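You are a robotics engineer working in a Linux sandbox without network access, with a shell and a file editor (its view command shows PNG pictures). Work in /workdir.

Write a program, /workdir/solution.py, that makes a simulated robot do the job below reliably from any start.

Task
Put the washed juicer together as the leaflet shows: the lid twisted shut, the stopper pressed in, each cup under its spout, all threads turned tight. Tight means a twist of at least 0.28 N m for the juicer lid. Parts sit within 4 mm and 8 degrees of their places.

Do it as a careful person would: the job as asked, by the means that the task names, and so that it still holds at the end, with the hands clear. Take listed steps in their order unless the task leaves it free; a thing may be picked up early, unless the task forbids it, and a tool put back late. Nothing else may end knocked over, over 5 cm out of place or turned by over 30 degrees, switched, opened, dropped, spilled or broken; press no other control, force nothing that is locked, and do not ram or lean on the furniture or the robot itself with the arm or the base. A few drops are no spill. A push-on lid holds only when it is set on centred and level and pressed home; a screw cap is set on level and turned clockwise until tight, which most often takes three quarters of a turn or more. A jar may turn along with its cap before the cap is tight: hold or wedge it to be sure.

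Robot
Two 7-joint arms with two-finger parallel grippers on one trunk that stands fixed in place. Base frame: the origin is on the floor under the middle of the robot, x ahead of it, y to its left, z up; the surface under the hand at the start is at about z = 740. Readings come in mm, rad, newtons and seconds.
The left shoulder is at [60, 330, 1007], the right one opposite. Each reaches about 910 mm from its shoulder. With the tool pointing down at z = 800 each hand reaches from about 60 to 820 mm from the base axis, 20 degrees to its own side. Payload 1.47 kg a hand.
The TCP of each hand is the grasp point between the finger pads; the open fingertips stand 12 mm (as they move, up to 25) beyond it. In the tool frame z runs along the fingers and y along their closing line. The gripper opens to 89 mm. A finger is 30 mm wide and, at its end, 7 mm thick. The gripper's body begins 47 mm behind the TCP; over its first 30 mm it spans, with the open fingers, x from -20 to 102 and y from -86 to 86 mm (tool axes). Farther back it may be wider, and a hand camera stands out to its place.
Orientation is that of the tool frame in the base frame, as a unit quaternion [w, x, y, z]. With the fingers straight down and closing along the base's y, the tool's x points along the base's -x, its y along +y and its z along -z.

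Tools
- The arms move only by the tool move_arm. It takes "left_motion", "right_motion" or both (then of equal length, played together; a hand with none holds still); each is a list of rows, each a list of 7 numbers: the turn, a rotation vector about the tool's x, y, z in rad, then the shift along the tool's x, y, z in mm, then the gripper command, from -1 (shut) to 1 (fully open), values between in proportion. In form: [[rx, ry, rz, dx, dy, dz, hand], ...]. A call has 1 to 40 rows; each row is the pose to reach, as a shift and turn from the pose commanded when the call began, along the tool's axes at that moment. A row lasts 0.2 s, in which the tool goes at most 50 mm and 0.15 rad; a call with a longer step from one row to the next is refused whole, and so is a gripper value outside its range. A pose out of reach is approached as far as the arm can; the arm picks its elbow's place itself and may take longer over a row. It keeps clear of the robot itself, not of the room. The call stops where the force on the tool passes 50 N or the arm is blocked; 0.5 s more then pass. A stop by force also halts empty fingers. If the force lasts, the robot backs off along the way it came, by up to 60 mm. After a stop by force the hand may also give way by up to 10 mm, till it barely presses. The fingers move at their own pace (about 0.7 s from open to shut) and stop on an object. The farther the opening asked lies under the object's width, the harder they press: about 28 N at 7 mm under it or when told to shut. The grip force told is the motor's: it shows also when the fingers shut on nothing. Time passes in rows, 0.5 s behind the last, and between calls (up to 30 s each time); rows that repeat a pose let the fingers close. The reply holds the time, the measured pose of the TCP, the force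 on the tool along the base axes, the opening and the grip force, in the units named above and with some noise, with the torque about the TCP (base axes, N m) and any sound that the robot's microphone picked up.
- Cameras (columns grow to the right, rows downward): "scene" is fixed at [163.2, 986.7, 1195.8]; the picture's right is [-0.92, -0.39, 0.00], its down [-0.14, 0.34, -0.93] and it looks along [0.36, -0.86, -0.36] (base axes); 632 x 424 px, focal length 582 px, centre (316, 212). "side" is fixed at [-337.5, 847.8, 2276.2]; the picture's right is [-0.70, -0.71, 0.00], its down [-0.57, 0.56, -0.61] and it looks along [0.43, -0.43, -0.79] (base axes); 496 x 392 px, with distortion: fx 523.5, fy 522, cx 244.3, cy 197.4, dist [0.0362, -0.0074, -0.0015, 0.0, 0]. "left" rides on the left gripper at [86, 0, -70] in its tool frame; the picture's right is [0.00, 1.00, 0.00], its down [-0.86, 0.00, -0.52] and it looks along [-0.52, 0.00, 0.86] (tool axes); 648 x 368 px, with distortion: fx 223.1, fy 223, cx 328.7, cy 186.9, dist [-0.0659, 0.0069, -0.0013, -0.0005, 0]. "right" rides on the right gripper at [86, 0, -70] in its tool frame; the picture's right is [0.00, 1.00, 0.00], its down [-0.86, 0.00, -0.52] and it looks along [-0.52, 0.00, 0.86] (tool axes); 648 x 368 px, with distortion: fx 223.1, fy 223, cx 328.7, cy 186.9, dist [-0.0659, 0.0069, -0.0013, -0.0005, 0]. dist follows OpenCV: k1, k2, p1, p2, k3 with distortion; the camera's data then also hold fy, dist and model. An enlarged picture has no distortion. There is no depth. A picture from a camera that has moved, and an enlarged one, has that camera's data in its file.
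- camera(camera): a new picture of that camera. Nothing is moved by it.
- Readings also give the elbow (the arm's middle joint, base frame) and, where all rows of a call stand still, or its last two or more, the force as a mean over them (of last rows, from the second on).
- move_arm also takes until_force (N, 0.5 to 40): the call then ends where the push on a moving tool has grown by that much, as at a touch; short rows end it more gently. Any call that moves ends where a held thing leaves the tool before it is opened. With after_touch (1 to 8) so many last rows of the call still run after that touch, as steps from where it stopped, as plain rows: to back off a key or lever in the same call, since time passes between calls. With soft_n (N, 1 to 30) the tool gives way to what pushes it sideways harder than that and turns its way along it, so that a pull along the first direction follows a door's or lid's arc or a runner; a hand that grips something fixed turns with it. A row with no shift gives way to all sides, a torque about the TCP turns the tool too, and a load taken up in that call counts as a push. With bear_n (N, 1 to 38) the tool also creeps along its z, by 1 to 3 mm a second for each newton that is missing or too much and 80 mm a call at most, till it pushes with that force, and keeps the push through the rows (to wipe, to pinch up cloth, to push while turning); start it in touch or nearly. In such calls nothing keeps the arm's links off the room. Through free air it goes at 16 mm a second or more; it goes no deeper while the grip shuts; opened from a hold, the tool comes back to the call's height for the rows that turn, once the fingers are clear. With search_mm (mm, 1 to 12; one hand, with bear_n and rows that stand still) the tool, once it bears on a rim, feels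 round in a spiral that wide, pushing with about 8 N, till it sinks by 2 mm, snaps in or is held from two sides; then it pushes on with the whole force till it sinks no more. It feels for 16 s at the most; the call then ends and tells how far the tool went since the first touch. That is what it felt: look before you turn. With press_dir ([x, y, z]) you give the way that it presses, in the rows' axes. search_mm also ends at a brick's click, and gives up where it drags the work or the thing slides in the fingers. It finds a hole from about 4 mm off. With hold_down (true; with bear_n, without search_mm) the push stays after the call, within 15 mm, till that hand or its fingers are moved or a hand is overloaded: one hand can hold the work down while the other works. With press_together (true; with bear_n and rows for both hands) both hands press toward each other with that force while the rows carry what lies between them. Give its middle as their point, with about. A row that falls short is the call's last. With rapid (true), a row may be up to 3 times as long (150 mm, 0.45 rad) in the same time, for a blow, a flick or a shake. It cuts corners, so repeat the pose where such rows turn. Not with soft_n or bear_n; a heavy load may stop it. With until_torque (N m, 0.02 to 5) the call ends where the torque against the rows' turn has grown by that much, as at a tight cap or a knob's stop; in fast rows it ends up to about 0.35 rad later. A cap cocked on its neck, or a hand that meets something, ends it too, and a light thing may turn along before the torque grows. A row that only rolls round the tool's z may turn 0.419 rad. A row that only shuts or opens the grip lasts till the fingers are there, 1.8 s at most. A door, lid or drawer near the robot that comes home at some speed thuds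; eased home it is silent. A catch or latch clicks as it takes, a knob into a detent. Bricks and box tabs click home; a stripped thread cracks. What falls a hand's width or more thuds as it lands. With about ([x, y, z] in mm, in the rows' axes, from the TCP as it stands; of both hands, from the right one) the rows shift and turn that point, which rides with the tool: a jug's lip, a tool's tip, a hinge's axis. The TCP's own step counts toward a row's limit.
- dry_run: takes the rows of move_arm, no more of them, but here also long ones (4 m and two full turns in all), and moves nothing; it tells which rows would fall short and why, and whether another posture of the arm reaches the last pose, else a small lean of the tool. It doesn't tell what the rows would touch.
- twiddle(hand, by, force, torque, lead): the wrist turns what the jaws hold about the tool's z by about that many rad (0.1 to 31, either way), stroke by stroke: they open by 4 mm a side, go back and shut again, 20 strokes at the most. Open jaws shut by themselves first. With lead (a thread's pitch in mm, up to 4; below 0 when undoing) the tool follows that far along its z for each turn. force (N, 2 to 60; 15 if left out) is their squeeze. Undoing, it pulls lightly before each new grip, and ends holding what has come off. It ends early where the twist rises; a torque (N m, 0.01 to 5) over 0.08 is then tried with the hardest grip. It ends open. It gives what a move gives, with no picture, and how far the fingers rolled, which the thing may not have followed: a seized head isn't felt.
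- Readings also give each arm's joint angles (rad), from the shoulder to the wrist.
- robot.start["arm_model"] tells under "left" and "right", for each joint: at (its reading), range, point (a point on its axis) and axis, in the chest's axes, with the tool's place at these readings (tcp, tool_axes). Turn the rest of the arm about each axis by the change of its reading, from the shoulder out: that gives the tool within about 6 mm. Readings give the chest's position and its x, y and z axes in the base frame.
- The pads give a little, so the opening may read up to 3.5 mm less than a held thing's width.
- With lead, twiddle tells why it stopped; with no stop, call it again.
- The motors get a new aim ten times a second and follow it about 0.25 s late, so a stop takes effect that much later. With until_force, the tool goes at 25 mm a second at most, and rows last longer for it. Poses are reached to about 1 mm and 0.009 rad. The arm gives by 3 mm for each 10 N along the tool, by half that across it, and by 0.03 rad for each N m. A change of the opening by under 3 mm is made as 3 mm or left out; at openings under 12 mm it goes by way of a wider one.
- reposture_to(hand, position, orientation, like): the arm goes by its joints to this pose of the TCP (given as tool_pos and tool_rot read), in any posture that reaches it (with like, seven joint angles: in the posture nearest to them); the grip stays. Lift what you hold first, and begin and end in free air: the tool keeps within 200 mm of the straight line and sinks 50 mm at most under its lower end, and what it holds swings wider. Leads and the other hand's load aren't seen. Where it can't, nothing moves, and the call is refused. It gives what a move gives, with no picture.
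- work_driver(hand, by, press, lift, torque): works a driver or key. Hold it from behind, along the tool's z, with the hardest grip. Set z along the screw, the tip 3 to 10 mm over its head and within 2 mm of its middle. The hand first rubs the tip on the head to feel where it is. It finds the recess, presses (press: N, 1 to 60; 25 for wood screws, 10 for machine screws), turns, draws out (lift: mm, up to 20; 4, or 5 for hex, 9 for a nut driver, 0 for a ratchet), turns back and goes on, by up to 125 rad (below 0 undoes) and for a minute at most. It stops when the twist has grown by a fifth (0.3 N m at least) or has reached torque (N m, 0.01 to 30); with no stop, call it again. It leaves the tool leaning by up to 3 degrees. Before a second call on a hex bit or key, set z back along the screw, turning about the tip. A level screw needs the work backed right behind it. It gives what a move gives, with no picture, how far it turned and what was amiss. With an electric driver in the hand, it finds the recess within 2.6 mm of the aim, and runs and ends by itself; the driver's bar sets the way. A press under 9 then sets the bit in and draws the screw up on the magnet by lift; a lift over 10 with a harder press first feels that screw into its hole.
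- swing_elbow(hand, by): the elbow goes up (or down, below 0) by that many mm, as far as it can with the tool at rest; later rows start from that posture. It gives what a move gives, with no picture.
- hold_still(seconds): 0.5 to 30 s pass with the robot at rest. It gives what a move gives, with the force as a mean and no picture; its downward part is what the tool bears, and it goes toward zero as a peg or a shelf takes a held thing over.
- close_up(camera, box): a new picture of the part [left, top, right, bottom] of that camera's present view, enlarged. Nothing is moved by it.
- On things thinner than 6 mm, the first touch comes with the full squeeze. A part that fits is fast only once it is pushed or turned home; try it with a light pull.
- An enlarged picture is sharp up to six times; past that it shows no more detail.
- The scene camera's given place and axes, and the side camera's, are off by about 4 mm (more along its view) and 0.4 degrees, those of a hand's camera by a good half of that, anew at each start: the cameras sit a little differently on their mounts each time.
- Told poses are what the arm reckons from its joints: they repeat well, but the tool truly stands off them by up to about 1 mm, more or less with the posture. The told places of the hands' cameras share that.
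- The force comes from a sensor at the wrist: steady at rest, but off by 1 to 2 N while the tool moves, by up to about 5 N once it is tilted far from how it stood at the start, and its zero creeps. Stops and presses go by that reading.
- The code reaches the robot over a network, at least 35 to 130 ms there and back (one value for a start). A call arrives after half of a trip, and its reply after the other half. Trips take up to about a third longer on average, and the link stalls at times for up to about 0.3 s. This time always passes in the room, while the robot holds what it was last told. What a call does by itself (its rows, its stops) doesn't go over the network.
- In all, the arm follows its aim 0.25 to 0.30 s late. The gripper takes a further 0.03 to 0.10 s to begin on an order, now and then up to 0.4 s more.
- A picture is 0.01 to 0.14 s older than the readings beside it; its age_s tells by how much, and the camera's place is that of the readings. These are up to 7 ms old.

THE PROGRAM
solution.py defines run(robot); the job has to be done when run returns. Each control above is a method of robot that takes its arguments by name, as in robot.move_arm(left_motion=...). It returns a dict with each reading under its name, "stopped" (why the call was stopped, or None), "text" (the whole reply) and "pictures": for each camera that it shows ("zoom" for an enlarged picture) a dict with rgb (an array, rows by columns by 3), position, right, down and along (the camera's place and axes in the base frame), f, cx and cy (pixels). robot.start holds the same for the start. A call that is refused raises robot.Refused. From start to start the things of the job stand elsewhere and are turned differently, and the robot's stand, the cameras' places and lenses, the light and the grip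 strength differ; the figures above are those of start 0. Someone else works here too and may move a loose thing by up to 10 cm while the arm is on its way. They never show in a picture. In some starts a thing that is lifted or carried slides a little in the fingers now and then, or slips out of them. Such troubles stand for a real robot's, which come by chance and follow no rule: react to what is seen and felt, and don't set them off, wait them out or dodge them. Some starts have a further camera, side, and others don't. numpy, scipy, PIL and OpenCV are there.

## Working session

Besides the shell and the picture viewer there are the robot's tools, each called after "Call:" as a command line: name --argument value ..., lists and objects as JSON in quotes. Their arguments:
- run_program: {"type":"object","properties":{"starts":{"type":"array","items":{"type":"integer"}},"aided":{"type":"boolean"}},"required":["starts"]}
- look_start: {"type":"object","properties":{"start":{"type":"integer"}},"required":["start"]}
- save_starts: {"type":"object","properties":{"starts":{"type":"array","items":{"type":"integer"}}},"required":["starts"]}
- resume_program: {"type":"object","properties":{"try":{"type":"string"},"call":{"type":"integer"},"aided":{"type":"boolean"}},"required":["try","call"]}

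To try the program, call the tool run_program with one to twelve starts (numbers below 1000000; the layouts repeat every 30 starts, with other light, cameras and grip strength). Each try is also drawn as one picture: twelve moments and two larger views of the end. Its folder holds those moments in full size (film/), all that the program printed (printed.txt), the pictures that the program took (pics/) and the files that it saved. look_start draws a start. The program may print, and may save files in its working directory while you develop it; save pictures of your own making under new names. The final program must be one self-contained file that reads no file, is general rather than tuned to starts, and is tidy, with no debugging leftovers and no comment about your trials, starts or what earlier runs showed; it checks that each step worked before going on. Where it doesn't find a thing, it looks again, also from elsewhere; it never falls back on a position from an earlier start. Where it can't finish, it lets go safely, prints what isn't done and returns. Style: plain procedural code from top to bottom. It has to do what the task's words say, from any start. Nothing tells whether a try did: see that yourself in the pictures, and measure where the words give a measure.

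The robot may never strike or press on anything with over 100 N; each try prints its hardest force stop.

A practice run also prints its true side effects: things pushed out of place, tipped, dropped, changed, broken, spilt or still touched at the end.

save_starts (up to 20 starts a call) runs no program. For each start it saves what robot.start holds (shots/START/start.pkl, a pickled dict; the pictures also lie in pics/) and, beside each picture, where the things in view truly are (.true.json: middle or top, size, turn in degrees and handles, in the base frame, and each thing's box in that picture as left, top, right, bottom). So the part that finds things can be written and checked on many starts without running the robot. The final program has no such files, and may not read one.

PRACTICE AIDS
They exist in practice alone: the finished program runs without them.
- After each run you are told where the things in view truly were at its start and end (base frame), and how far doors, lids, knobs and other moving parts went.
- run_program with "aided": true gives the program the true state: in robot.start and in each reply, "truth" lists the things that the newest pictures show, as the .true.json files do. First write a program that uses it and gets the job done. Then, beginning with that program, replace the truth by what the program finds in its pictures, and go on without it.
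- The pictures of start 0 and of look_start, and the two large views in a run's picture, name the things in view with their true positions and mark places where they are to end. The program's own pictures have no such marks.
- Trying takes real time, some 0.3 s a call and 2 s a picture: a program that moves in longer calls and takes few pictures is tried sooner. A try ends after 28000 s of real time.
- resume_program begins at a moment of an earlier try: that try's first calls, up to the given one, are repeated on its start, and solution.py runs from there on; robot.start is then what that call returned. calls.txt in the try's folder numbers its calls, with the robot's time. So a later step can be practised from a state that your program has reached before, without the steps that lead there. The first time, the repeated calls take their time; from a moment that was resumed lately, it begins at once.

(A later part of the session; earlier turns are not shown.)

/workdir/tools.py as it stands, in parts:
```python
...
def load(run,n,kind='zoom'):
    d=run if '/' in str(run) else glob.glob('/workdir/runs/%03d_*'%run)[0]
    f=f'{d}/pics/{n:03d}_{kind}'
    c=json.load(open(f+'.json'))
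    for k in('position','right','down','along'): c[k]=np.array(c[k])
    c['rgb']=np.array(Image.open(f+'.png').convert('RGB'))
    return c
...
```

View /workdir/m.png

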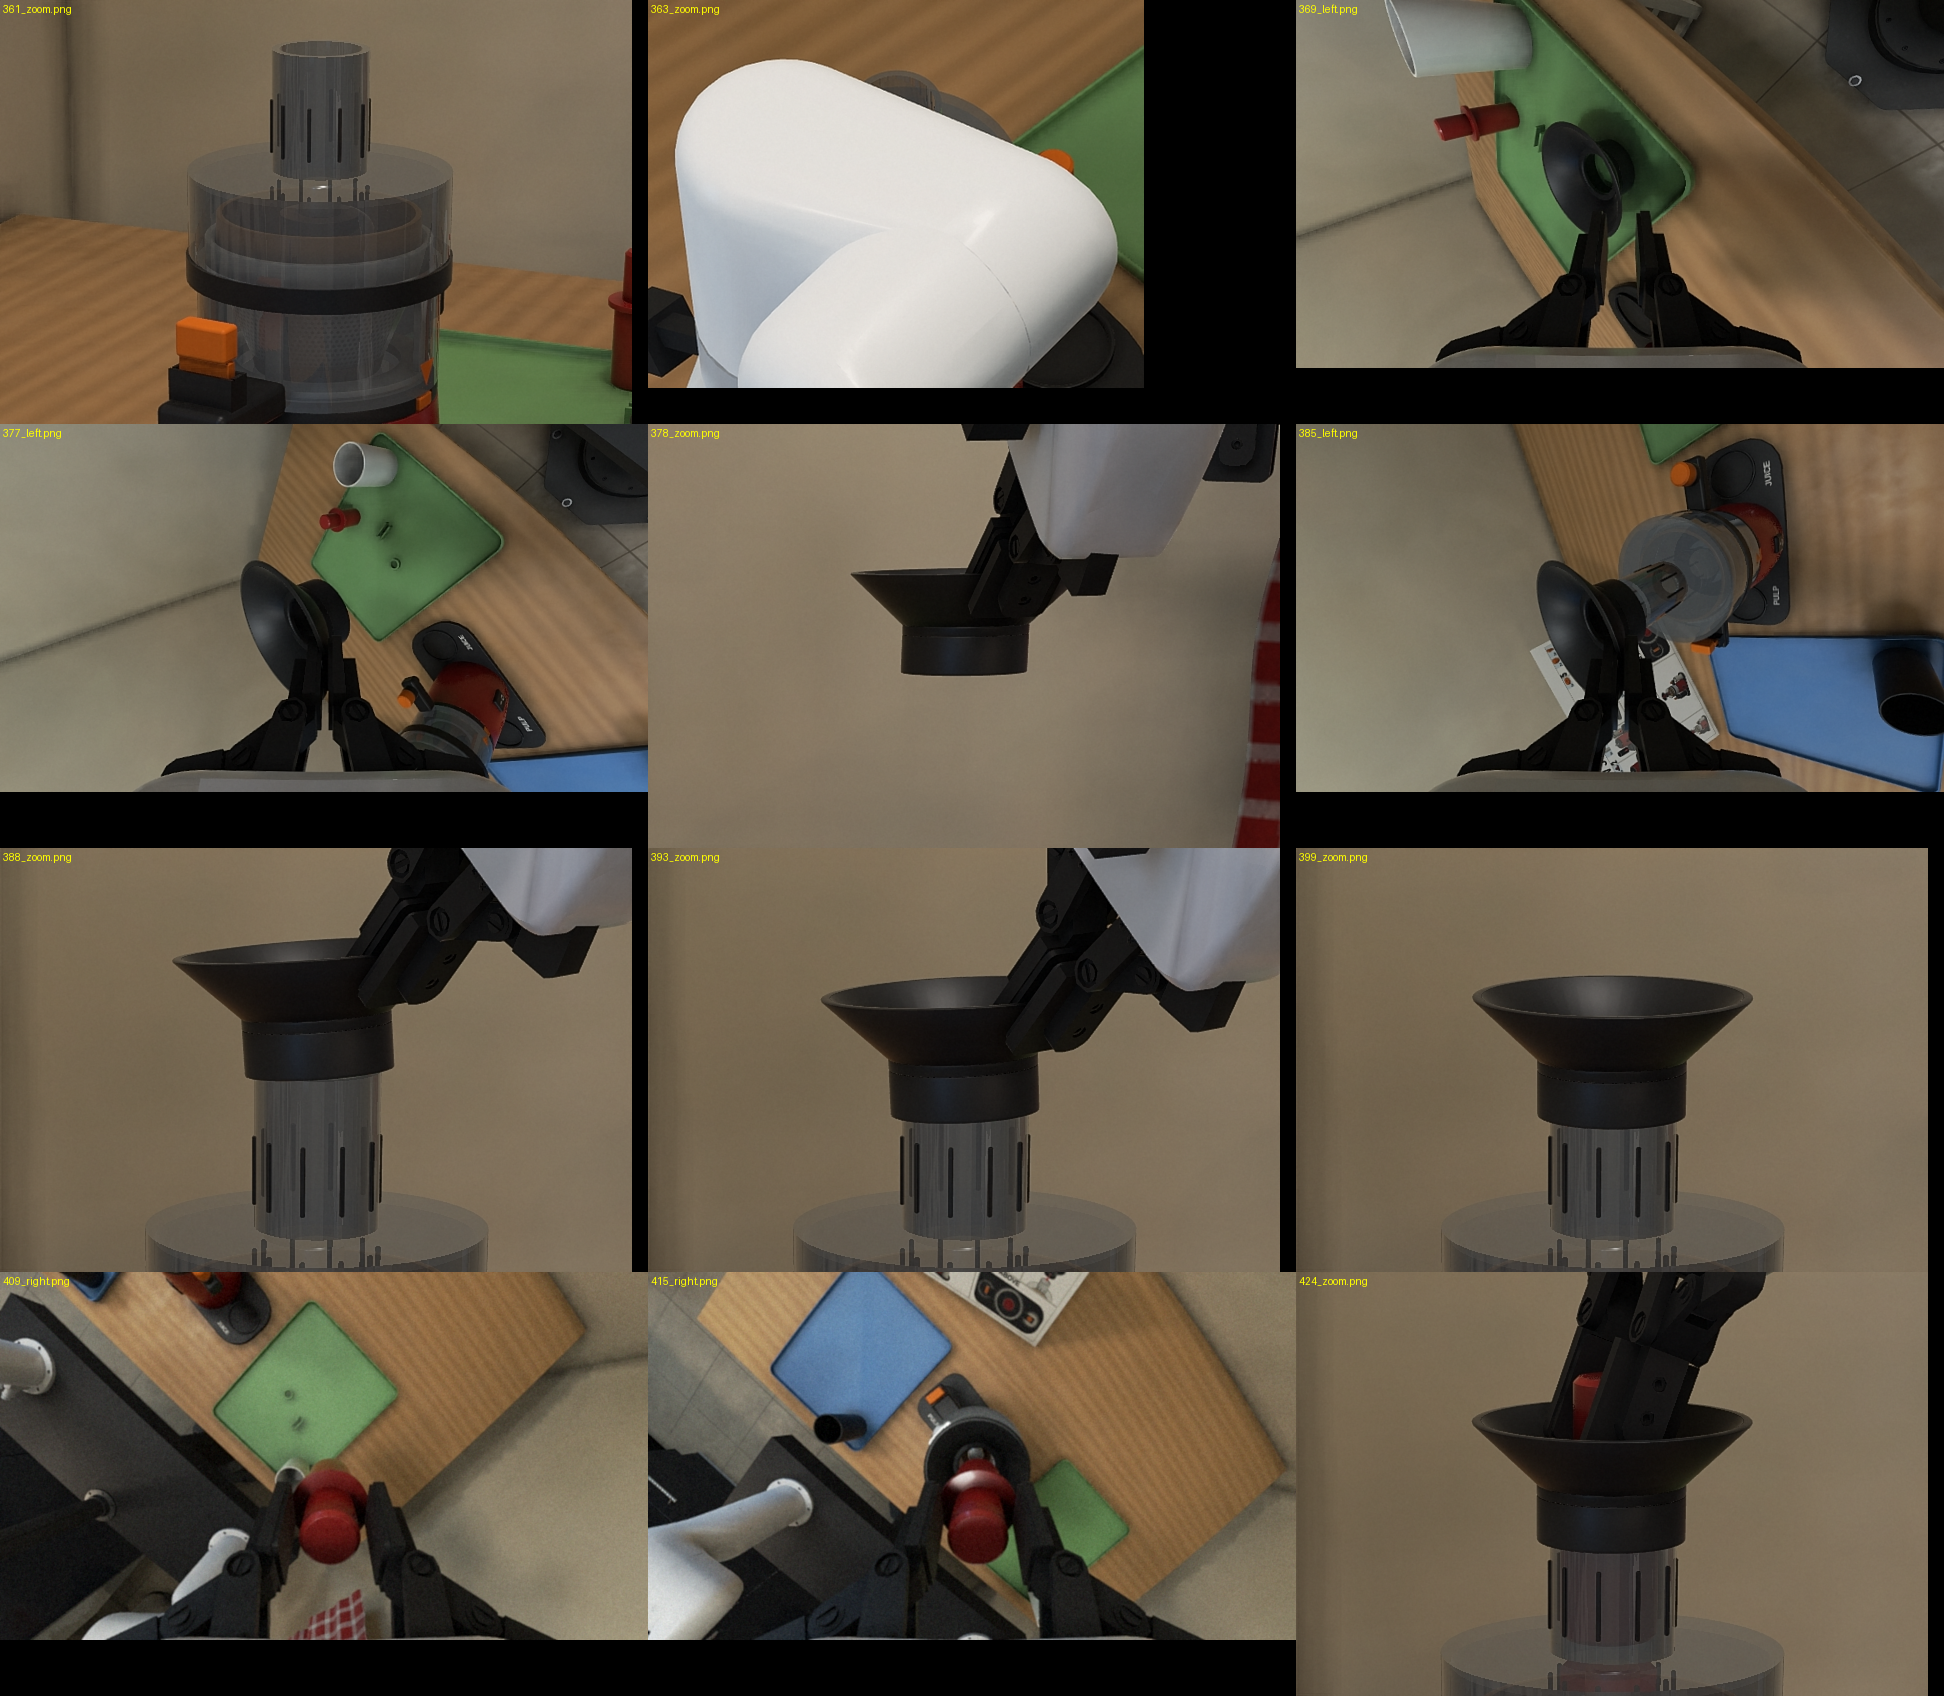

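```bash
cd /workdir; ls; ls runs; cat kin.py; cat lib.py; cat tools.py
```

```text
__pycache__
kin.py
lib.py
lst.py
lst2.py
m.png
m2.png
m_left.png
m_right.png
mont.py
pics
runs
shots
solution.py
start0
t1.py
t2.py
t3.py
t4.py
t5.py
t6.py
tools.py
003_start15
004_start0
005_start0
006_start0
007_start0
008_start0
009_start0
010_start0
011_start0
012_start0
import numpy as np, pickle
from scipy.spatial.transform import Rotation as Rot
def rot(v): return Rot.from_rotvec(v).as_matrix()
def rodr(a,t):
    K=np.array([[0,-a[2],a[1]],[a[2],0,-a[0]],[-a[1],a[0],0]])
    return np.eye(3)+np.sin(t)*K+(1-np.cos(t))*K@K
def fk(m,q):
    R=np.eye(3); t=np.array([0,0,1007.]); pts=[];axs=[]
    for i in range(7):
        a=np.array(m['axis'][i]); a=a/np.linalg.norm(a); p=np.array(m['point'][i])
        pts.append(R@p+t); axs.append(R@a)
        Q=rodr(a,q[i]-m['at'][i]); t=t+R@(p-Q@p); R=R@Q
    return R@np.array(m['tcp'])+t, R@np.array(m['tool_axes']).T, np.array(pts), np.array(axs)
def ik(m,p,R,q0,qref=None,it=200):
    q=np.array(q0,float); lo,hi=np.array(m['range']).T
    for k in range(it):
        x,X,pts,axs=fk(m,q)
        e=np.r_[(p-x)/300,Rot.from_matrix(R@X.T).as_rotvec()]
        J=np.vstack([np.cross(axs,x-pts).T/300,axs.T])
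        Ji=J.T@np.linalg.inv(J@J.T+1e-3*np.eye(6))
        d=Ji@e
        if qref is not None and k<it-30: d+=(np.eye(7)-Ji@J)@(qref-q)*0.2
        d*=min(1,0.3/np.abs(d).max())
        q=np.clip(q+d,lo+0.03,hi-0.03)
        if np.abs(d).max()<1e-5: break
    x,X,pts,axs=fk(m,q)
    return q,np.linalg.norm(p-x),np.linalg.norm(Rot.from_matrix(R@X.T).as_rotvec())
def ori(yaw,tilt):
    R0=np.array([[1,0,0],[0,-1,0],[0,0,-1.]])
    return Rot.from_euler('z',yaw,degrees=True).as_matrix()@Rot.from_euler('y',-tilt,degrees=True).as_matrix()@R0
if __name__=='__main__':
    np.set_printoptions(precision=2,suppress=True,linewidth=150)
    st=pickle.load(open('shots/0/start.pkl','rb'))
    for h in('left','right'):
        m=st['arm_model'][h]
        x,X,pts,axs=fk(m,np.zeros(7)); print(h,x,'\n',X,'\n',pts,'\n',axs)
    sh={'left':np.array([60,330.]),'right':np.array([60,-330.])}
    for h,mo in [('right',(641,169)),('right',(646,104)),('right',(657,61)),('right',(599,127)),('right',(549,118)),('right',(506,110)),('right',(546,-30)),('left',(656,5)),('left',(546,-33)),('left',(641,169)),('left',(506,110))]:
        m=st['arm_model'][h]; d=np.array(mo)-sh[h]; yaw=np.degrees(np.arctan2(d[1],d[0]))
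        out=[]
        for z in (900,950,1000,1050,1100,1150,1200):
            for tilt in range(0,91,2):
                R=ori(yaw,tilt); p=np.r_[mo,z]
                w=p-R[:,2]*247-R[:,0]*76
                if np.linalg.norm(w-np.r_[sh[h],1007])<644: break
            out.append(tilt)
        print(h,mo,round(np.linalg.norm(d)),round(yaw),out)
import numpy as np, pickle, time
from scipy.spatial.transform import Rotation as Rot
from kin import *
np.set_printoptions(precision=2,suppress=True,linewidth=170)
S={}
SH={'left':np.array([60,330.]),'right':np.array([60,-330.])}
def init(robot,grips=None):
    S['robot']=robot; S['r']=robot.start; S['grip']=dict(grips or {'left':1.0,'right':1.0})
    S['model']=robot.start.get('arm_model') or pickle.load(open('/workdir/shots/0/start.pkl','rb'))['arm_model']
    S['truth']={t['name']:t for t in robot.start.get('truth',[])}
def pose(h):
    r=S['r']; q=r[h+'_tool_rot']
    return np.array(r[h+'_tool_pos'],float), Rot.from_quat([q[1],q[2],q[3],q[0]]).as_matrix()
def call(name,**k):
    r=getattr(S['robot'],name)(**k)
    if 'time' in r: S['r']=r
    extra=[l.split('; the commanded')[0][:260] for l in r['text'].split('\n') if not any(l.startswith(a) for a in ('time:','left_','right_','chest','left joints allow','right joints allow','taken','stops so far')) and 'times; it has' not in l]
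    if extra: print('   !',name,extra)
    return r
def rows_to(h,p,R,step=45,turn=0.14,g=None):
    p0,R0=pose(h); d=R0.T@(np.array(p)-p0); w=Rot.from_matrix(R0.T@R).as_rotvec()
    n=int(max(1,np.ceil(np.linalg.norm(d)/step),np.ceil(np.linalg.norm(w)/turn)))
    if g is not None: S['grip'][h]=g
    return [[*(w*i/n),*(d*i/n),S['grip'][h]] for i in range(1,n+1)]
def go(h,p,R=None,step=45,g=None,fine=False,**k):
    if R is None: R=pose(h)[1]
    while True:
        rows=rows_to(h,p,R,step,g=g)
        r=call('move_arm',**{h+'_motion':[[float(v) for v in x] for x in rows[:40]]},**k)
        if len(rows)<=40 or r['stopped']: break
    if fine:
        for i in range(2):
            if np.linalg.norm(pose(h)[0]-p)<0.3: break
            r=call('move_arm',**{h+'_motion':[[float(v) for v in x] for x in rows_to(h,p,R,step)]})
    return r
def grip(h,w,n=1):
    S['grip'][h]=float(np.clip(w/89*2-1,-1,1))
    r=call('move_arm',**{h+'_motion':[[0,0,0,0,0,0,S['grip'][h]]]*n})
    return r[h+'_opening']
def roll(h,a):
    n=int(np.ceil(abs(a)/0.4))
    return call('move_arm',**{h+'_motion':[[0,0,a*i/n,0,0,0,S['grip'][h]] for i in range(1,n+1)]})
def st(h,tag=''):
    r=S['r']; p,R=pose(h)
    print(tag,h,'t',r['time'],p,'tilt %.1f'%np.degrees(np.arccos(-R[2,2])),'F',r[h+'_force'],'T',r[h+'_ft_torque'],'o',r[h+'_opening'],r[h+'_grasp_force'],'q',np.array(r[h+'_joint angles']),'el',r[h+'_elbow'])
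def azim(h,p):
    d=np.array(p[:2])-SH[h]; return np.degrees(np.arctan2(d[1],d[0]))
CAMP=np.array([86,0,-70.]); CAMA=np.array([-0.5183,0,0.8552])
def view_pose(target,yaw,tilt,dist,up=0):
    R=ori(yaw,tilt); a=R@(rot([0,np.radians(up),0])@CAMA)
    return np.array(target)-a*dist-R@CAMP,R
def proj(c,P):
    d=np.atleast_2d(P)-c['position']; z=d@c['along']; x=d@c['right']/z; y=d@c['down']/z
    if 'dist' in c:
        k1,k2,p1,p2,k3=c['dist']; r2=x*x+y*y; s=1+k1*r2+k2*r2**2+k3*r2**3
        x,y=x*s+2*p1*x*y+p2*(r2+2*x*x),y*s+p1*(r2+2*y*y)+2*p2*x*y
    return np.c_[c['f']*x+c['cx'],c.get('fy',c['f'])*y+c['cy']]
def camof(h):
    if h in('left','right'):
        p,R=pose(h); return dict(position=p+R@CAMP,along=R@CAMA,right=R[:,1],down=R@np.array([-0.8552,0,-0.5183]),f=223.1,cx=328.7,cy=186.9,dist=[-0.0659,0.0069,0,0,0])
    if h not in S: S[h]=call('camera',camera=h)['pictures'][h]
    return S[h]
def zoom(h,P,size):
    c=camof(h); u=proj(c,P)[0]; z=(np.array(P)-c['position'])@c['along']; r=c['f']*size/2/z
    W,H={'scene':(632,424),'side':(496,392)}.get(h,(648,368))
    box=[max(0,u[0]-r),max(0,u[1]-r),min(W,u[0]+r),min(H,u[1]+r)]
    try: return call('close_up',camera=h,box=[int(round(b)) for b in box])['pictures']['zoom']
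    except Exception as e: print('zoom failed',e)
def T(n):
    return [np.array(t['centre']) for k,t in S['truth'].items() if n in k][0]
def tip(w): return 12+np.sqrt(55**2-(w/2-9)**2)-42
UP=np.array([0,0,1.])
def hd(a): a=np.radians(a); return np.array([np.cos(a),np.sin(a),0])
def truth(n):
    return [t for k,t in S['truth'].items() if n in k][0]
def refresh(cam='scene'):
    r=call('camera',camera=cam)
    for t in r['truth']: S['truth'][t['name']]=t
def show(n,cam='scene'):
    refresh(cam); t=truth(n); print('   TRUE',n,t['centre'],t['size'],t['yaw'],t['tilt'],t['foot_top_z'])
def down(h,d,f=4,step=4,**k):
    p,R=pose(h); r=go(h,p-UP*d,R,step=step,until_force=f,**k); st(h,'down'); return r
def up(h,d,step=30):
    p,R=pose(h); return go(h,p+UP*d,R,step=step)
def press(h,n,search=None,rows=8,**k):
    R=pose(h)[1]
    if search: k['search_mm']=search
    r=call('move_arm',**{h+'_motion':[[0,0,0,0,0,0,S['grip'][h]]]*rows},bear_n=n,press_dir=[float(v) for v in R.T@-UP],**k); st(h,'press'); return r
def st(h,tag=''):
    r=S['r']; p,R=pose(h)
    print(tag,h,'t',r['time'],p,'tilt %.1f'%np.degrees(np.arccos(-R[2,2])),'F',r[h+'_force'],'T',r[h+'_ft_torque'],'o',r[h+'_opening'],'q6',r[h+'_joint angles'][5])
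def fix(h,n,xy,yaw=None):
    refresh(); t=truth(n); p,R=pose(h); c=np.array(t['centre']); Q=np.eye(3) if yaw is None else rot([0,0,np.radians(yaw-t['yaw'])])
    go(h,np.r_[xy[:2],c[2]]+Q@(p-c),Q@R,fine=True); show(n)
def park(h): go(h,[400,-330 if h=='right' else 330,1100],ori(0,0))
def over(h,q,R,z):
    p,R0=pose(h)
    if p[2]<z-2: go(h,[p[0],p[1],z],R0)
    go(h,[q[0],q[1],z],R,fine=True)
def pick(h,q,R,w,z=900):
    over(h,q,R,z); grip(h,w); go(h,q,R,fine=True); print('  grip',grip(h,0)); st(h,'picked')
def park(h):
    s=1 if h=='left' else -1
    p,R=pose(h)
    if p[2]<1100: go(h,[p[0],p[1],1040])
    go(h,[270,370*s,1130],ori(0,0))
def hold(h,B,my,s):
    q=B+hd(my+90)*56.5*s
    R=ori(my-45*s,0)
    over(h,q,R,1000); grip(h,0); go(h,[q[0],q[1],965]); down(h,20); press(h,14,hold_down=True); show('bowl')
def turn(h,c,a,n,**k):
    p,R=pose(h); rows=[]
    for i in range(1,n+1):
        Q=rot([0,0,a*i/n]); rows.append([float(v) for v in (*(R.T@np.array([0,0,a*i/n])),*(R.T@(Q@(p-c)+c-p)),S['grip'][h])])
    r=call('move_arm',**{h+'_motion':rows},**k); st(h,'turn'); return r
import numpy as np, json, cv2, glob
from PIL import Image
from scipy.ndimage import map_coordinates, gaussian_filter
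from scipy.optimize import least_squares
from lib import proj, rot
np.set_printoptions(precision=2,suppress=True,linewidth=170)
def load(run,n,kind='zoom'):
    d=run if '/' in str(run) else glob.glob('/workdir/runs/%03d_*'%run)[0]
    f=f'{d}/pics/{n:03d}_{kind}'
    c=json.load(open(f+'.json'))
    for k in('position','right','down','along'): c[k]=np.array(c[k])
    c['rgb']=np.array(Image.open(f+'.png').convert('RGB'))
    return c
def samp(img,uv):
    sh=uv.shape[:-1]; m=uv.reshape(-1,1,2).astype(np.float32)
    out=np.concatenate([cv2.remap(img,m[i:i+30000],None,cv2.INTER_LINEAR,borderMode=cv2.BORDER_REPLICATE) for i in range(0,len(m),30000)])
    return out.reshape(*sh,-1)
def prep(c,s=1.0):
    return cv2.GaussianBlur(np.sqrt(c['rgb'].astype(np.float32)+4)*16,(0,0),s)
def circ(x,y,z,r,n=120):
    a=np.arange(n)*2*np.pi/n
    return np.c_[x+r*np.cos(a),y+r*np.sin(a),np.full(n,z)]
def normals(u):
    t=np.roll(u,-1,0)-np.roll(u,1,0); t/=np.linalg.norm(t,axis=1)[:,None]; return np.c_[t[:,1],-t[:,0]]
def edges(img,u,n,w):
    s=np.arange(-w-1,w+1.01,0.5); p=samp(img,u[:,None]+n[:,None]*s[None,:,None])
    g=np.linalg.norm(p[:,4:]-p[:,:-4],axis=2); s=s[2:-2]
    k=np.clip(g.argmax(1),1,len(s)-2); i=np.arange(len(u)); a,b,c=g[i,k-1],g[i,k],g[i,k+1]
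    return s[k]+0.25*np.clip((a-c)/(a-2*b+c-1e-6),-2,2),b
def fitc(c,x,y,z,r,ws=(12,6,3,2)):
    img=prep(c); p=np.array([x,y,r],float)
    for w in ws:
        u=proj(c,circ(p[0],p[1],z,p[2])); n=normals(u); d,b=edges(img,u,n,w); e=u+n*d[:,None]
        res=least_squares(lambda q:((proj(c,circ(q[0],q[1],z,q[2]))-e)*n).sum(1),p,loss='cauchy',f_scale=max(0.4,w/6)); p=res.x
    return p,np.median(np.abs(res.fun))
def profile(c,x,y,zs,rs,pct=40):
    img=prep(c); out=np.zeros((len(zs),len(rs)))
    for i,z in enumerate(zs):
        for j,r in enumerate(rs):
            u=proj(c,circ(x,y,z,r,72)); n=normals(u)
            out[i,j]=np.percentile(np.linalg.norm(samp(img,u+n)-samp(img,u-n),axis=1),pct)
    return out
def draw(c,curves,name=None,gain=1.0,dots=True):
    im=np.clip(255*(c['rgb']/255.)**(1/gain),0,255).astype(np.uint8).copy()
    cols=[(255,255,0),(0,255,255),(255,0,255),(0,255,0),(255,255,255)]
    for k,P in enumerate(curves):
        for u in proj(c,P):
            a,b=int(round(u[0])),int(round(u[1]))
            if 0<=a<im.shape[1] and 0<=b<im.shape[0]: im[b,a]=cols[k%5]
    if name: Image.fromarray(im).save(name)
    return im
def grid(ims,nc,name):
    h=max(i.shape[0] for i in ims); w=max(i.shape[1] for i in ims); nr=(len(ims)+nc-1)//nc
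    o=np.zeros((h*nr,w*nc,3),np.uint8)
    for k,i in enumerate(ims): o[k//nc*h:k//nc*h+i.shape[0],k%nc*w:k%nc*w+i.shape[1]]=i
    Image.fromarray(o).save(name)
def corr(c,e):
    e=np.array(e,float)
    B=np.c_[c['right'],c['down'],c['along']]; d=dict(c); d['position']=c['position']+B@e[:3]; B=B@rot(e[3:]/1000)
    d['right'],d['down'],d['along']=B.T; return d
def rect(c,o,ex,ey,xr,yr,s,gain=1.6,step=10):
    xs=np.arange(xr[0],xr[1],1/s); ys=np.arange(yr[1],yr[0],-1/s)
    P=np.array(o,float)+xs[None,:,None]*np.array(ex)+ys[:,None,None]*np.array(ey)
    im=samp(c['rgb'].astype(np.float32),proj(c,P.reshape(-1,3)).reshape(len(ys),len(xs),2))
    im=np.clip(255*(im/255)**(1/gain),0,255).astype(np.uint8).copy()
    if step:
        ov=im.copy()
        for x in range(int(np.ceil(xr[0]/step))*step,int(xr[1]),step):
            a=int(round((x-xr[0])*s)); cv2.line(ov,(a,0),(a,len(ys)),(255,255,255),1); cv2.putText(im,str(x),(a+1,10),0,0.33,(255,255,0),1)
        for y in range(int(np.ceil(yr[0]/step))*step,int(yr[1]),step):
            b=int(round((yr[1]-y)*s)); cv2.line(ov,(0,b),(len(xs),b),(255,255,255),1); cv2.putText(im,str(y),(1,b-2),0,0.33,(255,255,0),1)
        im=cv2.addWeighted(im,0.72,ov,0.28,0)
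    return im
def sideview(c,x,y,z0,R,H,s):
    d=np.r_[x,y,0]-c['position']*[1,1,0]; d/=np.linalg.norm(d); ex=np.array([d[1],-d[0],0])
    return rect(c,[x,y,z0],ex,[0,0,1],(-R,R),(-15,H),s)
def fitm(cs,p,ws=(10,6,3,2)):
    p=np.array(p,float); ims=[prep(c) for c in cs]
    for w in ws:
        obs=[]
        for c,img in zip(cs,ims):
            u=proj(c,circ(*p)); n=normals(u); d,b=edges(img,u,n,w); obs.append((u+n*d[:,None],n))
        s=least_squares(lambda q:np.concatenate([((proj(c,circ(*q))-e)*n).sum(1) for c,(e,n) in zip(cs,obs)]),p,loss='cauchy',f_scale=max(.4,w/5)); p=s.x
    return p,round(np.median(np.abs(s.fun)),2)
```

View /workdir/start0/pics/000_scene.png

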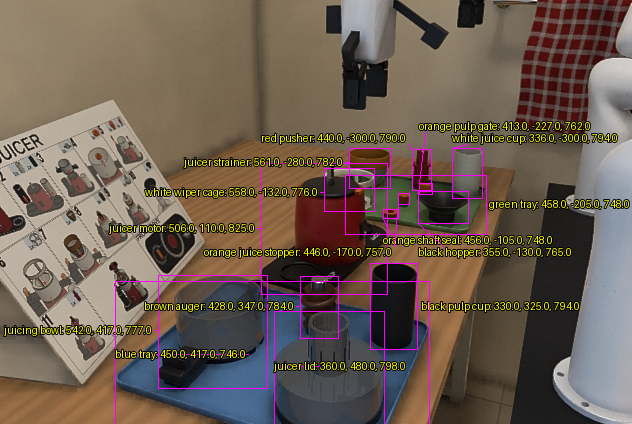

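View /workdir/start0/pics/000_side.png

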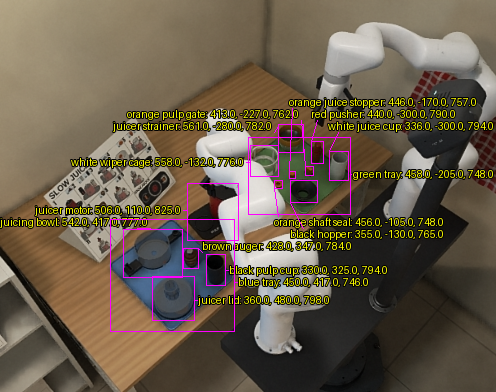

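```bash
cd /workdir; cat lst2.py; python3 - <<'E'
import json,glob,numpy as np
for s in range(30):
    T={}
    for f in glob.glob(f'shots/{s}/**/*.true.json',recursive=True):
        d=json.load(open(f))
        d=d if isinstance(d,list) else d.get('things',d)
        for t in d: T[t['name']]=t
    if s==0: print(json.dumps(T['juicer motor'])); print(list(T))
    g=T['green tray'];b=T['blue tray'];m=T['juicer motor']
    def rel(n,tr):
        if n not in T: return '      -      '
        t=T[n];a=np.radians(tr['yaw']); 
        d=np.array(t['centre'][:2])-tr['centre'][:2]
        return '%4d,%4d,%4d'%(d[0],d[1],t['yaw'])
    print(s,'M',m['centre'][:2],m['yaw'],'G',g['centre'][:2],g['yaw'],'B',b['centre'][:2],b['yaw'],'|',rel('juicing bowl',b),'|',rel('brown auger',b),'|',rel('juicer lid',b),'|',rel('orange pulp gate',g),'|',rel('white wiper cage',g),'|',rel('juicer strainer',g))
E
for r in runs/*; do echo $r $(ls $r/pics | grep -c png); done
```

```text
import json,pickle,glob,sys
import numpy as np
for s in range(30):
    th={}
    for f in glob.glob(f'shots/{s}/pics/*.true.json'):
        for t in json.load(open(f))['things']: th[t['name']]=t
    st=pickle.load(open(f'shots/{s}/start.pkl','rb'))
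    print(s,len(th),len(st['pictures']),' '.join('%s %s %d|'%(n.split()[-1],[int(c) for c in th[n]['centre']],th[n]['yaw']) for n in ['juicer motor','juicing bowl','juicer lid','green tray','white juice cup','orange pulp gate'] if n in th))
{"name": "juicer motor", "centre": [506.0, 110.0, 825.0], "size": [290.0, 132.0, 170.0], "yaw": -96.0, "tilt": 0, "foot_top_z": [740.0, 910.0], "box": [199, 122, 360, 231]}
['juicer motor', 'black pulp cup', 'white juice cup', 'juicing bowl', 'orange shaft seal', 'white wiper cage', 'juicer strainer', 'brown auger', 'black hopper', 'red pusher', 'orange pulp gate', 'juicer lid', 'orange juice stopper', 'blue tray', 'green tray']
0 M [506.0, 110.0] -96.0 G [458.0, -205.0] -90.0 B [450.0, 417.0] -90.0 |   92,   0, -90 |  -22, -70, -90 |  -90,  63, -90 |  -45, -22, -90 |  100,  73, -90 |  103, -75, -90
runs/003_start15 14
runs/004_start0 6
runs/005_start0 36
runs/006_start0 38
runs/007_start0 26
runs/008_start0 39
runs/009_start0 30
runs/010_start0 35
runs/011_start0 36
runs/012_start0 39Traceback (most recent call last):
  File "<stdin>", line 9, in <module>
KeyError: 'blue tray'
```

```bash
cd /workdir; cat > lst3.py <<'E'
import json,glob,numpy as np
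for s in range(30):
    T={}
    for f in glob.glob(f'shots/{s}/pics/*.true.json'):
        for t in json.load(open(f))['things']: T[t['name']]=t
    g=T.get('green tray');b=T.get('blue tray');m=T.get('juicer motor')
    def rel(n,tr):
        if n not in T or tr is None: return '      -       '
        t=T[n];a=np.radians(tr['yaw']+90); 
        d=np.array(t['centre'][:2])-tr['centre'][:2]
        d=np.array([[np.cos(a),np.sin(a)],[-np.sin(a),np.cos(a)]])@d
        return '%4d,%4d,%4d'%(d[0],d[1],t['yaw']-tr['yaw'])
    f=lambda t:'%4d,%4d,%4d'%(*t['centre'][:2],t['yaw']+90) if t else '      -       '
    print('%2d'%s,'M',f(m),'G',f(g),'B',f(b),'|',*[rel(n,b)+'|' for n in('juicing bowl','brown auger','juicer lid','black pulp cup')],*[rel(n,g)+'|' for n in('orange pulp gate','white wiper cage','juicer strainer','black hopper')])
E
python3 lst3.py
```

```text
 0 M  506, 110,  -6 G  458,-205,   0 B  450, 417,   0 |   92,   0,   0|  -22, -70,   0|  -90,  63,   0| -120, -92,   0|  -45, -22,   0|  100,  73,   0|  103, -75,   0| -103,  75,   0|
 1 M  652,  21,  -3 G  608,-305,   0 B       -        |       -       |       -       |       -       |       -       |  -45, -22,   0|  100,  73,   0|  103, -75,   0| -103,  75,   0|
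 2 M  549, 118,   2 G  508,-205,   0 B  508, 425,   0 |   92,   0,   0|  -22, -70,   0|  -90,  63,   0| -120, -92,   0|  -45, -22,   0|  100,  73,   0|  103, -75,   0| -103,  75,   0|
 3 M  544,  48,   3 G  508,-255,   0 B  512, 375,   3 |   92,   0,   0|  -21, -69,   0|  -89,  62,   0| -119, -91,   0|  -45, -22,   0|  100,  73,   0|  103, -75,   0| -103,  75,   0|
 4 M  592,  61,   3 G  558,-255,   0 B  541, 373,   0 |   92,   0,   0|  -22, -70,   0|  -90,  63,   0| -120, -92,   0|  -45, -22,   0|  100,  73,   0|  103, -75,   0| -103,  75,   0|
 5 M  651, 103,  -2 G  608,-205,   0 B       -        |       -       |       -       |       -       |       -       |  -45, -22,   0|  100,  73,   0|  103, -75,   0| -103,  75,   0|
 6 M  646, 104,  -9 G  608,-205,   0 B       -        |       -       |       -       |       -       |       -       |  -45, -22,   0|  100,  73,   0|  103, -75,   0| -103,  75,   0|
 7 M  646,  14,   5 G  608,-305,   0 B  613, 322,  -1 |   92,   0,   0|  -21, -70,   0|  -90,  62,   0| -119, -93,   0|  -45, -22,   0|  100,  73,   0|  103, -75,   0| -103,  75,   0|
 8 M  539, 115,   5 G  508,-205,   0 B       -        |       -       |       -       |       -       |       -       |  -45, -22,   0|  100,  73,   0|  103, -75,   0| -103,  75,   0|
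 9 M  546,  21,  -2 G  508,-305,   0 B  508, 325,   0 |   92,   0,   0|  -22, -70,   0|  -90,  63,   0| -120, -92,   0|  -45, -22,   0|  100,  73,   0|  103, -75,   0| -103,  75,   0|
10 M  638, 100,  -3 G  608,-205,   0 B       -        |       -       |       -       |       -       |       -       |  -45, -22,   0|  100,  73,   0|  103, -75,   0| -103,  75,   0|
11 M  644, 101,  -2 G  608,-205,   0 B  608, 425,   0 |   92,   0,   0|  -22, -70,   0|  -90,  63,   0| -120, -92,   0|  -45, -22,   0|  100,  73,   0|  103, -75,   0| -103,  75,   0|
12 M  546, -30,   1 G  514,-354,  -3 B  508, 275,   0 |   92,   0,   0|  -22, -70,   0|  -90,  63,   0| -120, -92,   0|  -44, -22,   0|   99,  72,   0|  103, -74,   0| -103,  74,   0|
13 M  606,  -3,   1 G  558,-305,   0 B       -        |       -       |       -       |       -       |       -       |  -45, -22,   0|  100,  73,   0|  103, -75,   0| -103,  75,   0|
14 M  553,  66,   5 G  508,-255,   0 B  508, 375,   0 |   92,   0,   0|  -22, -70,   0|  -90,  63,   0| -120, -92,   0|  -45, -22,   0|  100,  73,   0|  103, -75,   0| -103,  75,   0|
15 M  605,  63,   2 G  558,-255,   0 B       -        |       -       |       -       |       -       |       -       |  -45, -22,   0|  100,  73,   0|  103, -75,   0| -103,  75,   0|
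16 M  546,  99,   4 G  508,-205,   0 B  508, 425,   0 |   92,   0,   0|  -22, -70,   0|  -90,  63,   0| -120, -92,   0|  -45, -22,   0|  100,  73,   0|  103, -75,   0| -103,  75,   0|
17 M  657,  61,  16 G  608,-255,   0 B  608, 375,   0 |   92,   0,   0|  -22, -70,   0|  -90,  63,   0| -120, -92,   0|  -45, -22,   0|  100,  73,   0|  103, -75,   0| -103,  75,   0|
18 M  642,  69,   5 G       -        B  608, 375,   0 |   92,   0,   0|  -22, -70,   0|  -90,  63,   0| -120, -92,   0|       -       |       -       |       -       |       -       |
19 M  541, 106,  -4 G  508,-205,   0 B       -        |       -       |       -       |       -       |       -       |  -45, -22,   0|  100,  73,   0|  103, -75,   0| -103,  75,   0|
20 M  599, 127,   0 G  563,-214,  -5 B  558, 425,   0 |   92,   0,   0|  -22, -70,   0|  -90,  63,   0| -120, -92,   0|  -45, -21,   0|  100,  72,   0|  102, -75,   0| -103,  76,   0|
21 M  602, 109,   1 G  562,-211,  -1 B       -        |       -       |       -       |       -       |       -       |  -44, -21,   0|   99,  73,   0|  103, -74,   0| -103,  74,   0|
22 M  492, 162,   4 G  458,-155,   0 B       -        |       -       |       -       |       -       |       -       |  -45, -22,   0|  100,  73,   0|  103, -75,   0| -103,  75,   0|
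23 M  592,  52,   1 G  558,-255,   0 B       -        |       -       |       -       |       -       |       -       |  -45, -22,   0|  100,  73,   0|  103, -75,   0| -103,  75,   0|
24 M  550, -33,  -2 G  508,-355,   0 B  508, 275,   0 |   92,   0,   0|  -22, -70,   0|  -90,  63,   0| -120, -92,   0|  -45, -22,   0|  100,  73,   0|  103, -75,   0| -103,  75,   0|
25 M  590,  12,   6 G  558,-305,   0 B       -        |       -       |       -       |       -       |       -       |  -45, -22,   0|  100,  73,   0|  103, -75,   0| -103,  75,   0|
26 M  542, 104,   9 G  508,-205,   0 B       -        |       -       |       -       |       -       |       -       |  -45, -22,   0|  100,  73,   0|  103, -75,   0| -103,  75,   0|
27 M  656,   5,  -3 G  608,-305,   0 B       -        |       -       |       -       |       -       |       -       |  -45, -22,   0|  100,  73,   0|  103, -75,   0| -103,  75,   0|
28 M  641, 169,   6 G  608,-155,   0 B       -        |       -       |       -       |       -       |       -       |  -45, -22,   0|  100,  73,   0|  103, -75,   0| -103,  75,   0|
29 M  542,  56,   2 G  508,-255,   0 B  495, 366,   2 |   92,   0,   0|  -22, -70,   0|  -90,  63,   0| -120, -91,   0|  -45, -22,   0|  100,  73,   0|  103, -75,   0| -103,  75,   0|
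```

```bash
cd /workdir; ls runs/005_start0/pics | grep png | tr '\n' ' '; echo; ls runs/006_start0/pics | grep png | tr '\n' ' '; echo; ls runs/003_start15/pics | grep png | tr '\n' ' '; echo; ls runs/004_start0/pics | grep png | tr '\n' ' '
```

```text
000_left.png 000_right.png 000_scene.png 000_side.png 005_zoom.png 006_zoom.png 007_zoom.png 008_zoom.png 010_zoom.png 011_zoom.png 012_zoom.png 013_zoom.png 015_zoom.png 018_zoom.png 020_zoom.png 022_zoom.png 025_zoom.png 027_zoom.png 029_zoom.png 032_zoom.png 036_zoom.png 038_zoom.png 040_zoom.png 043_zoom.png 045_zoom.png 047_zoom.png 050_zoom.png 052_zoom.png 054_zoom.png 056_zoom.png 059_zoom.png 061_zoom.png 063_zoom.png 065_zoom.png 068_zoom.png 070_zoom.png 
000_left.png 000_right.png 000_scene.png 000_side.png 005_zoom.png 007_zoom.png 009_zoom.png 012_zoom.png 014_zoom.png 017_zoom.png 019_zoom.png 021_zoom.png 024_zoom.png 028_zoom.png 033_zoom.png 035_zoom.png 038_zoom.png 040_zoom.png 043_zoom.png 045_zoom.png 048_zoom.png 050_zoom.png 052_zoom.png 056_zoom.png 060_scene.png 061_zoom.png 062_zoom.png 063_zoom.png 064_zoom.png 065_zoom.png 066_zoom.png 067_zoom.png 068_zoom.png 069_zoom.png 070_zoom.png 071_zoom.png 072_zoom.png 073_zoom.png 
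000_left.png 000_right.png 000_scene.png 000_side.png 001_zoom.png 002_zoom.png 003_zoom.png 004_zoom.png 005_zoom.png 006_zoom.png 007_zoom.png 008_zoom.png 009_zoom.png 010_zoom.png 
000_left.png 000_right.png 000_scene.png 000_side.png 003_left.png 004_zoom.png 
```

```bash
cd /workdir; cat mont.py; python3 mont.py m.png 3 runs/005_start0/pics/0{05,06,07,08,10,11,12,13,15,18,20,22}_zoom.png; python3 mont.py m2.png 3 runs/005_start0/pics/0{25,27,29,32,36,38,40,43,45,47,50,52}_zoom.png
```

```text
import sys
from PIL import Image, ImageDraw
out=sys.argv[1]; nc=int(sys.argv[2]); fs=sys.argv[3:]
ims=[Image.open(f).convert('RGB') for f in fs]
w=max(i.width for i in ims); h=max(i.height for i in ims)
im=Image.new('RGB',(w*nc,h*((len(ims)+nc-1)//nc)))
for k,i in enumerate(ims):
    im.paste(i,((k%nc)*w,(k//nc)*h))
    ImageDraw.Draw(im).text(((k%nc)*w+3,(k//nc)*h+3),fs[k].split('/')[-1],fill=(255,255,0))
im.save(out)
```

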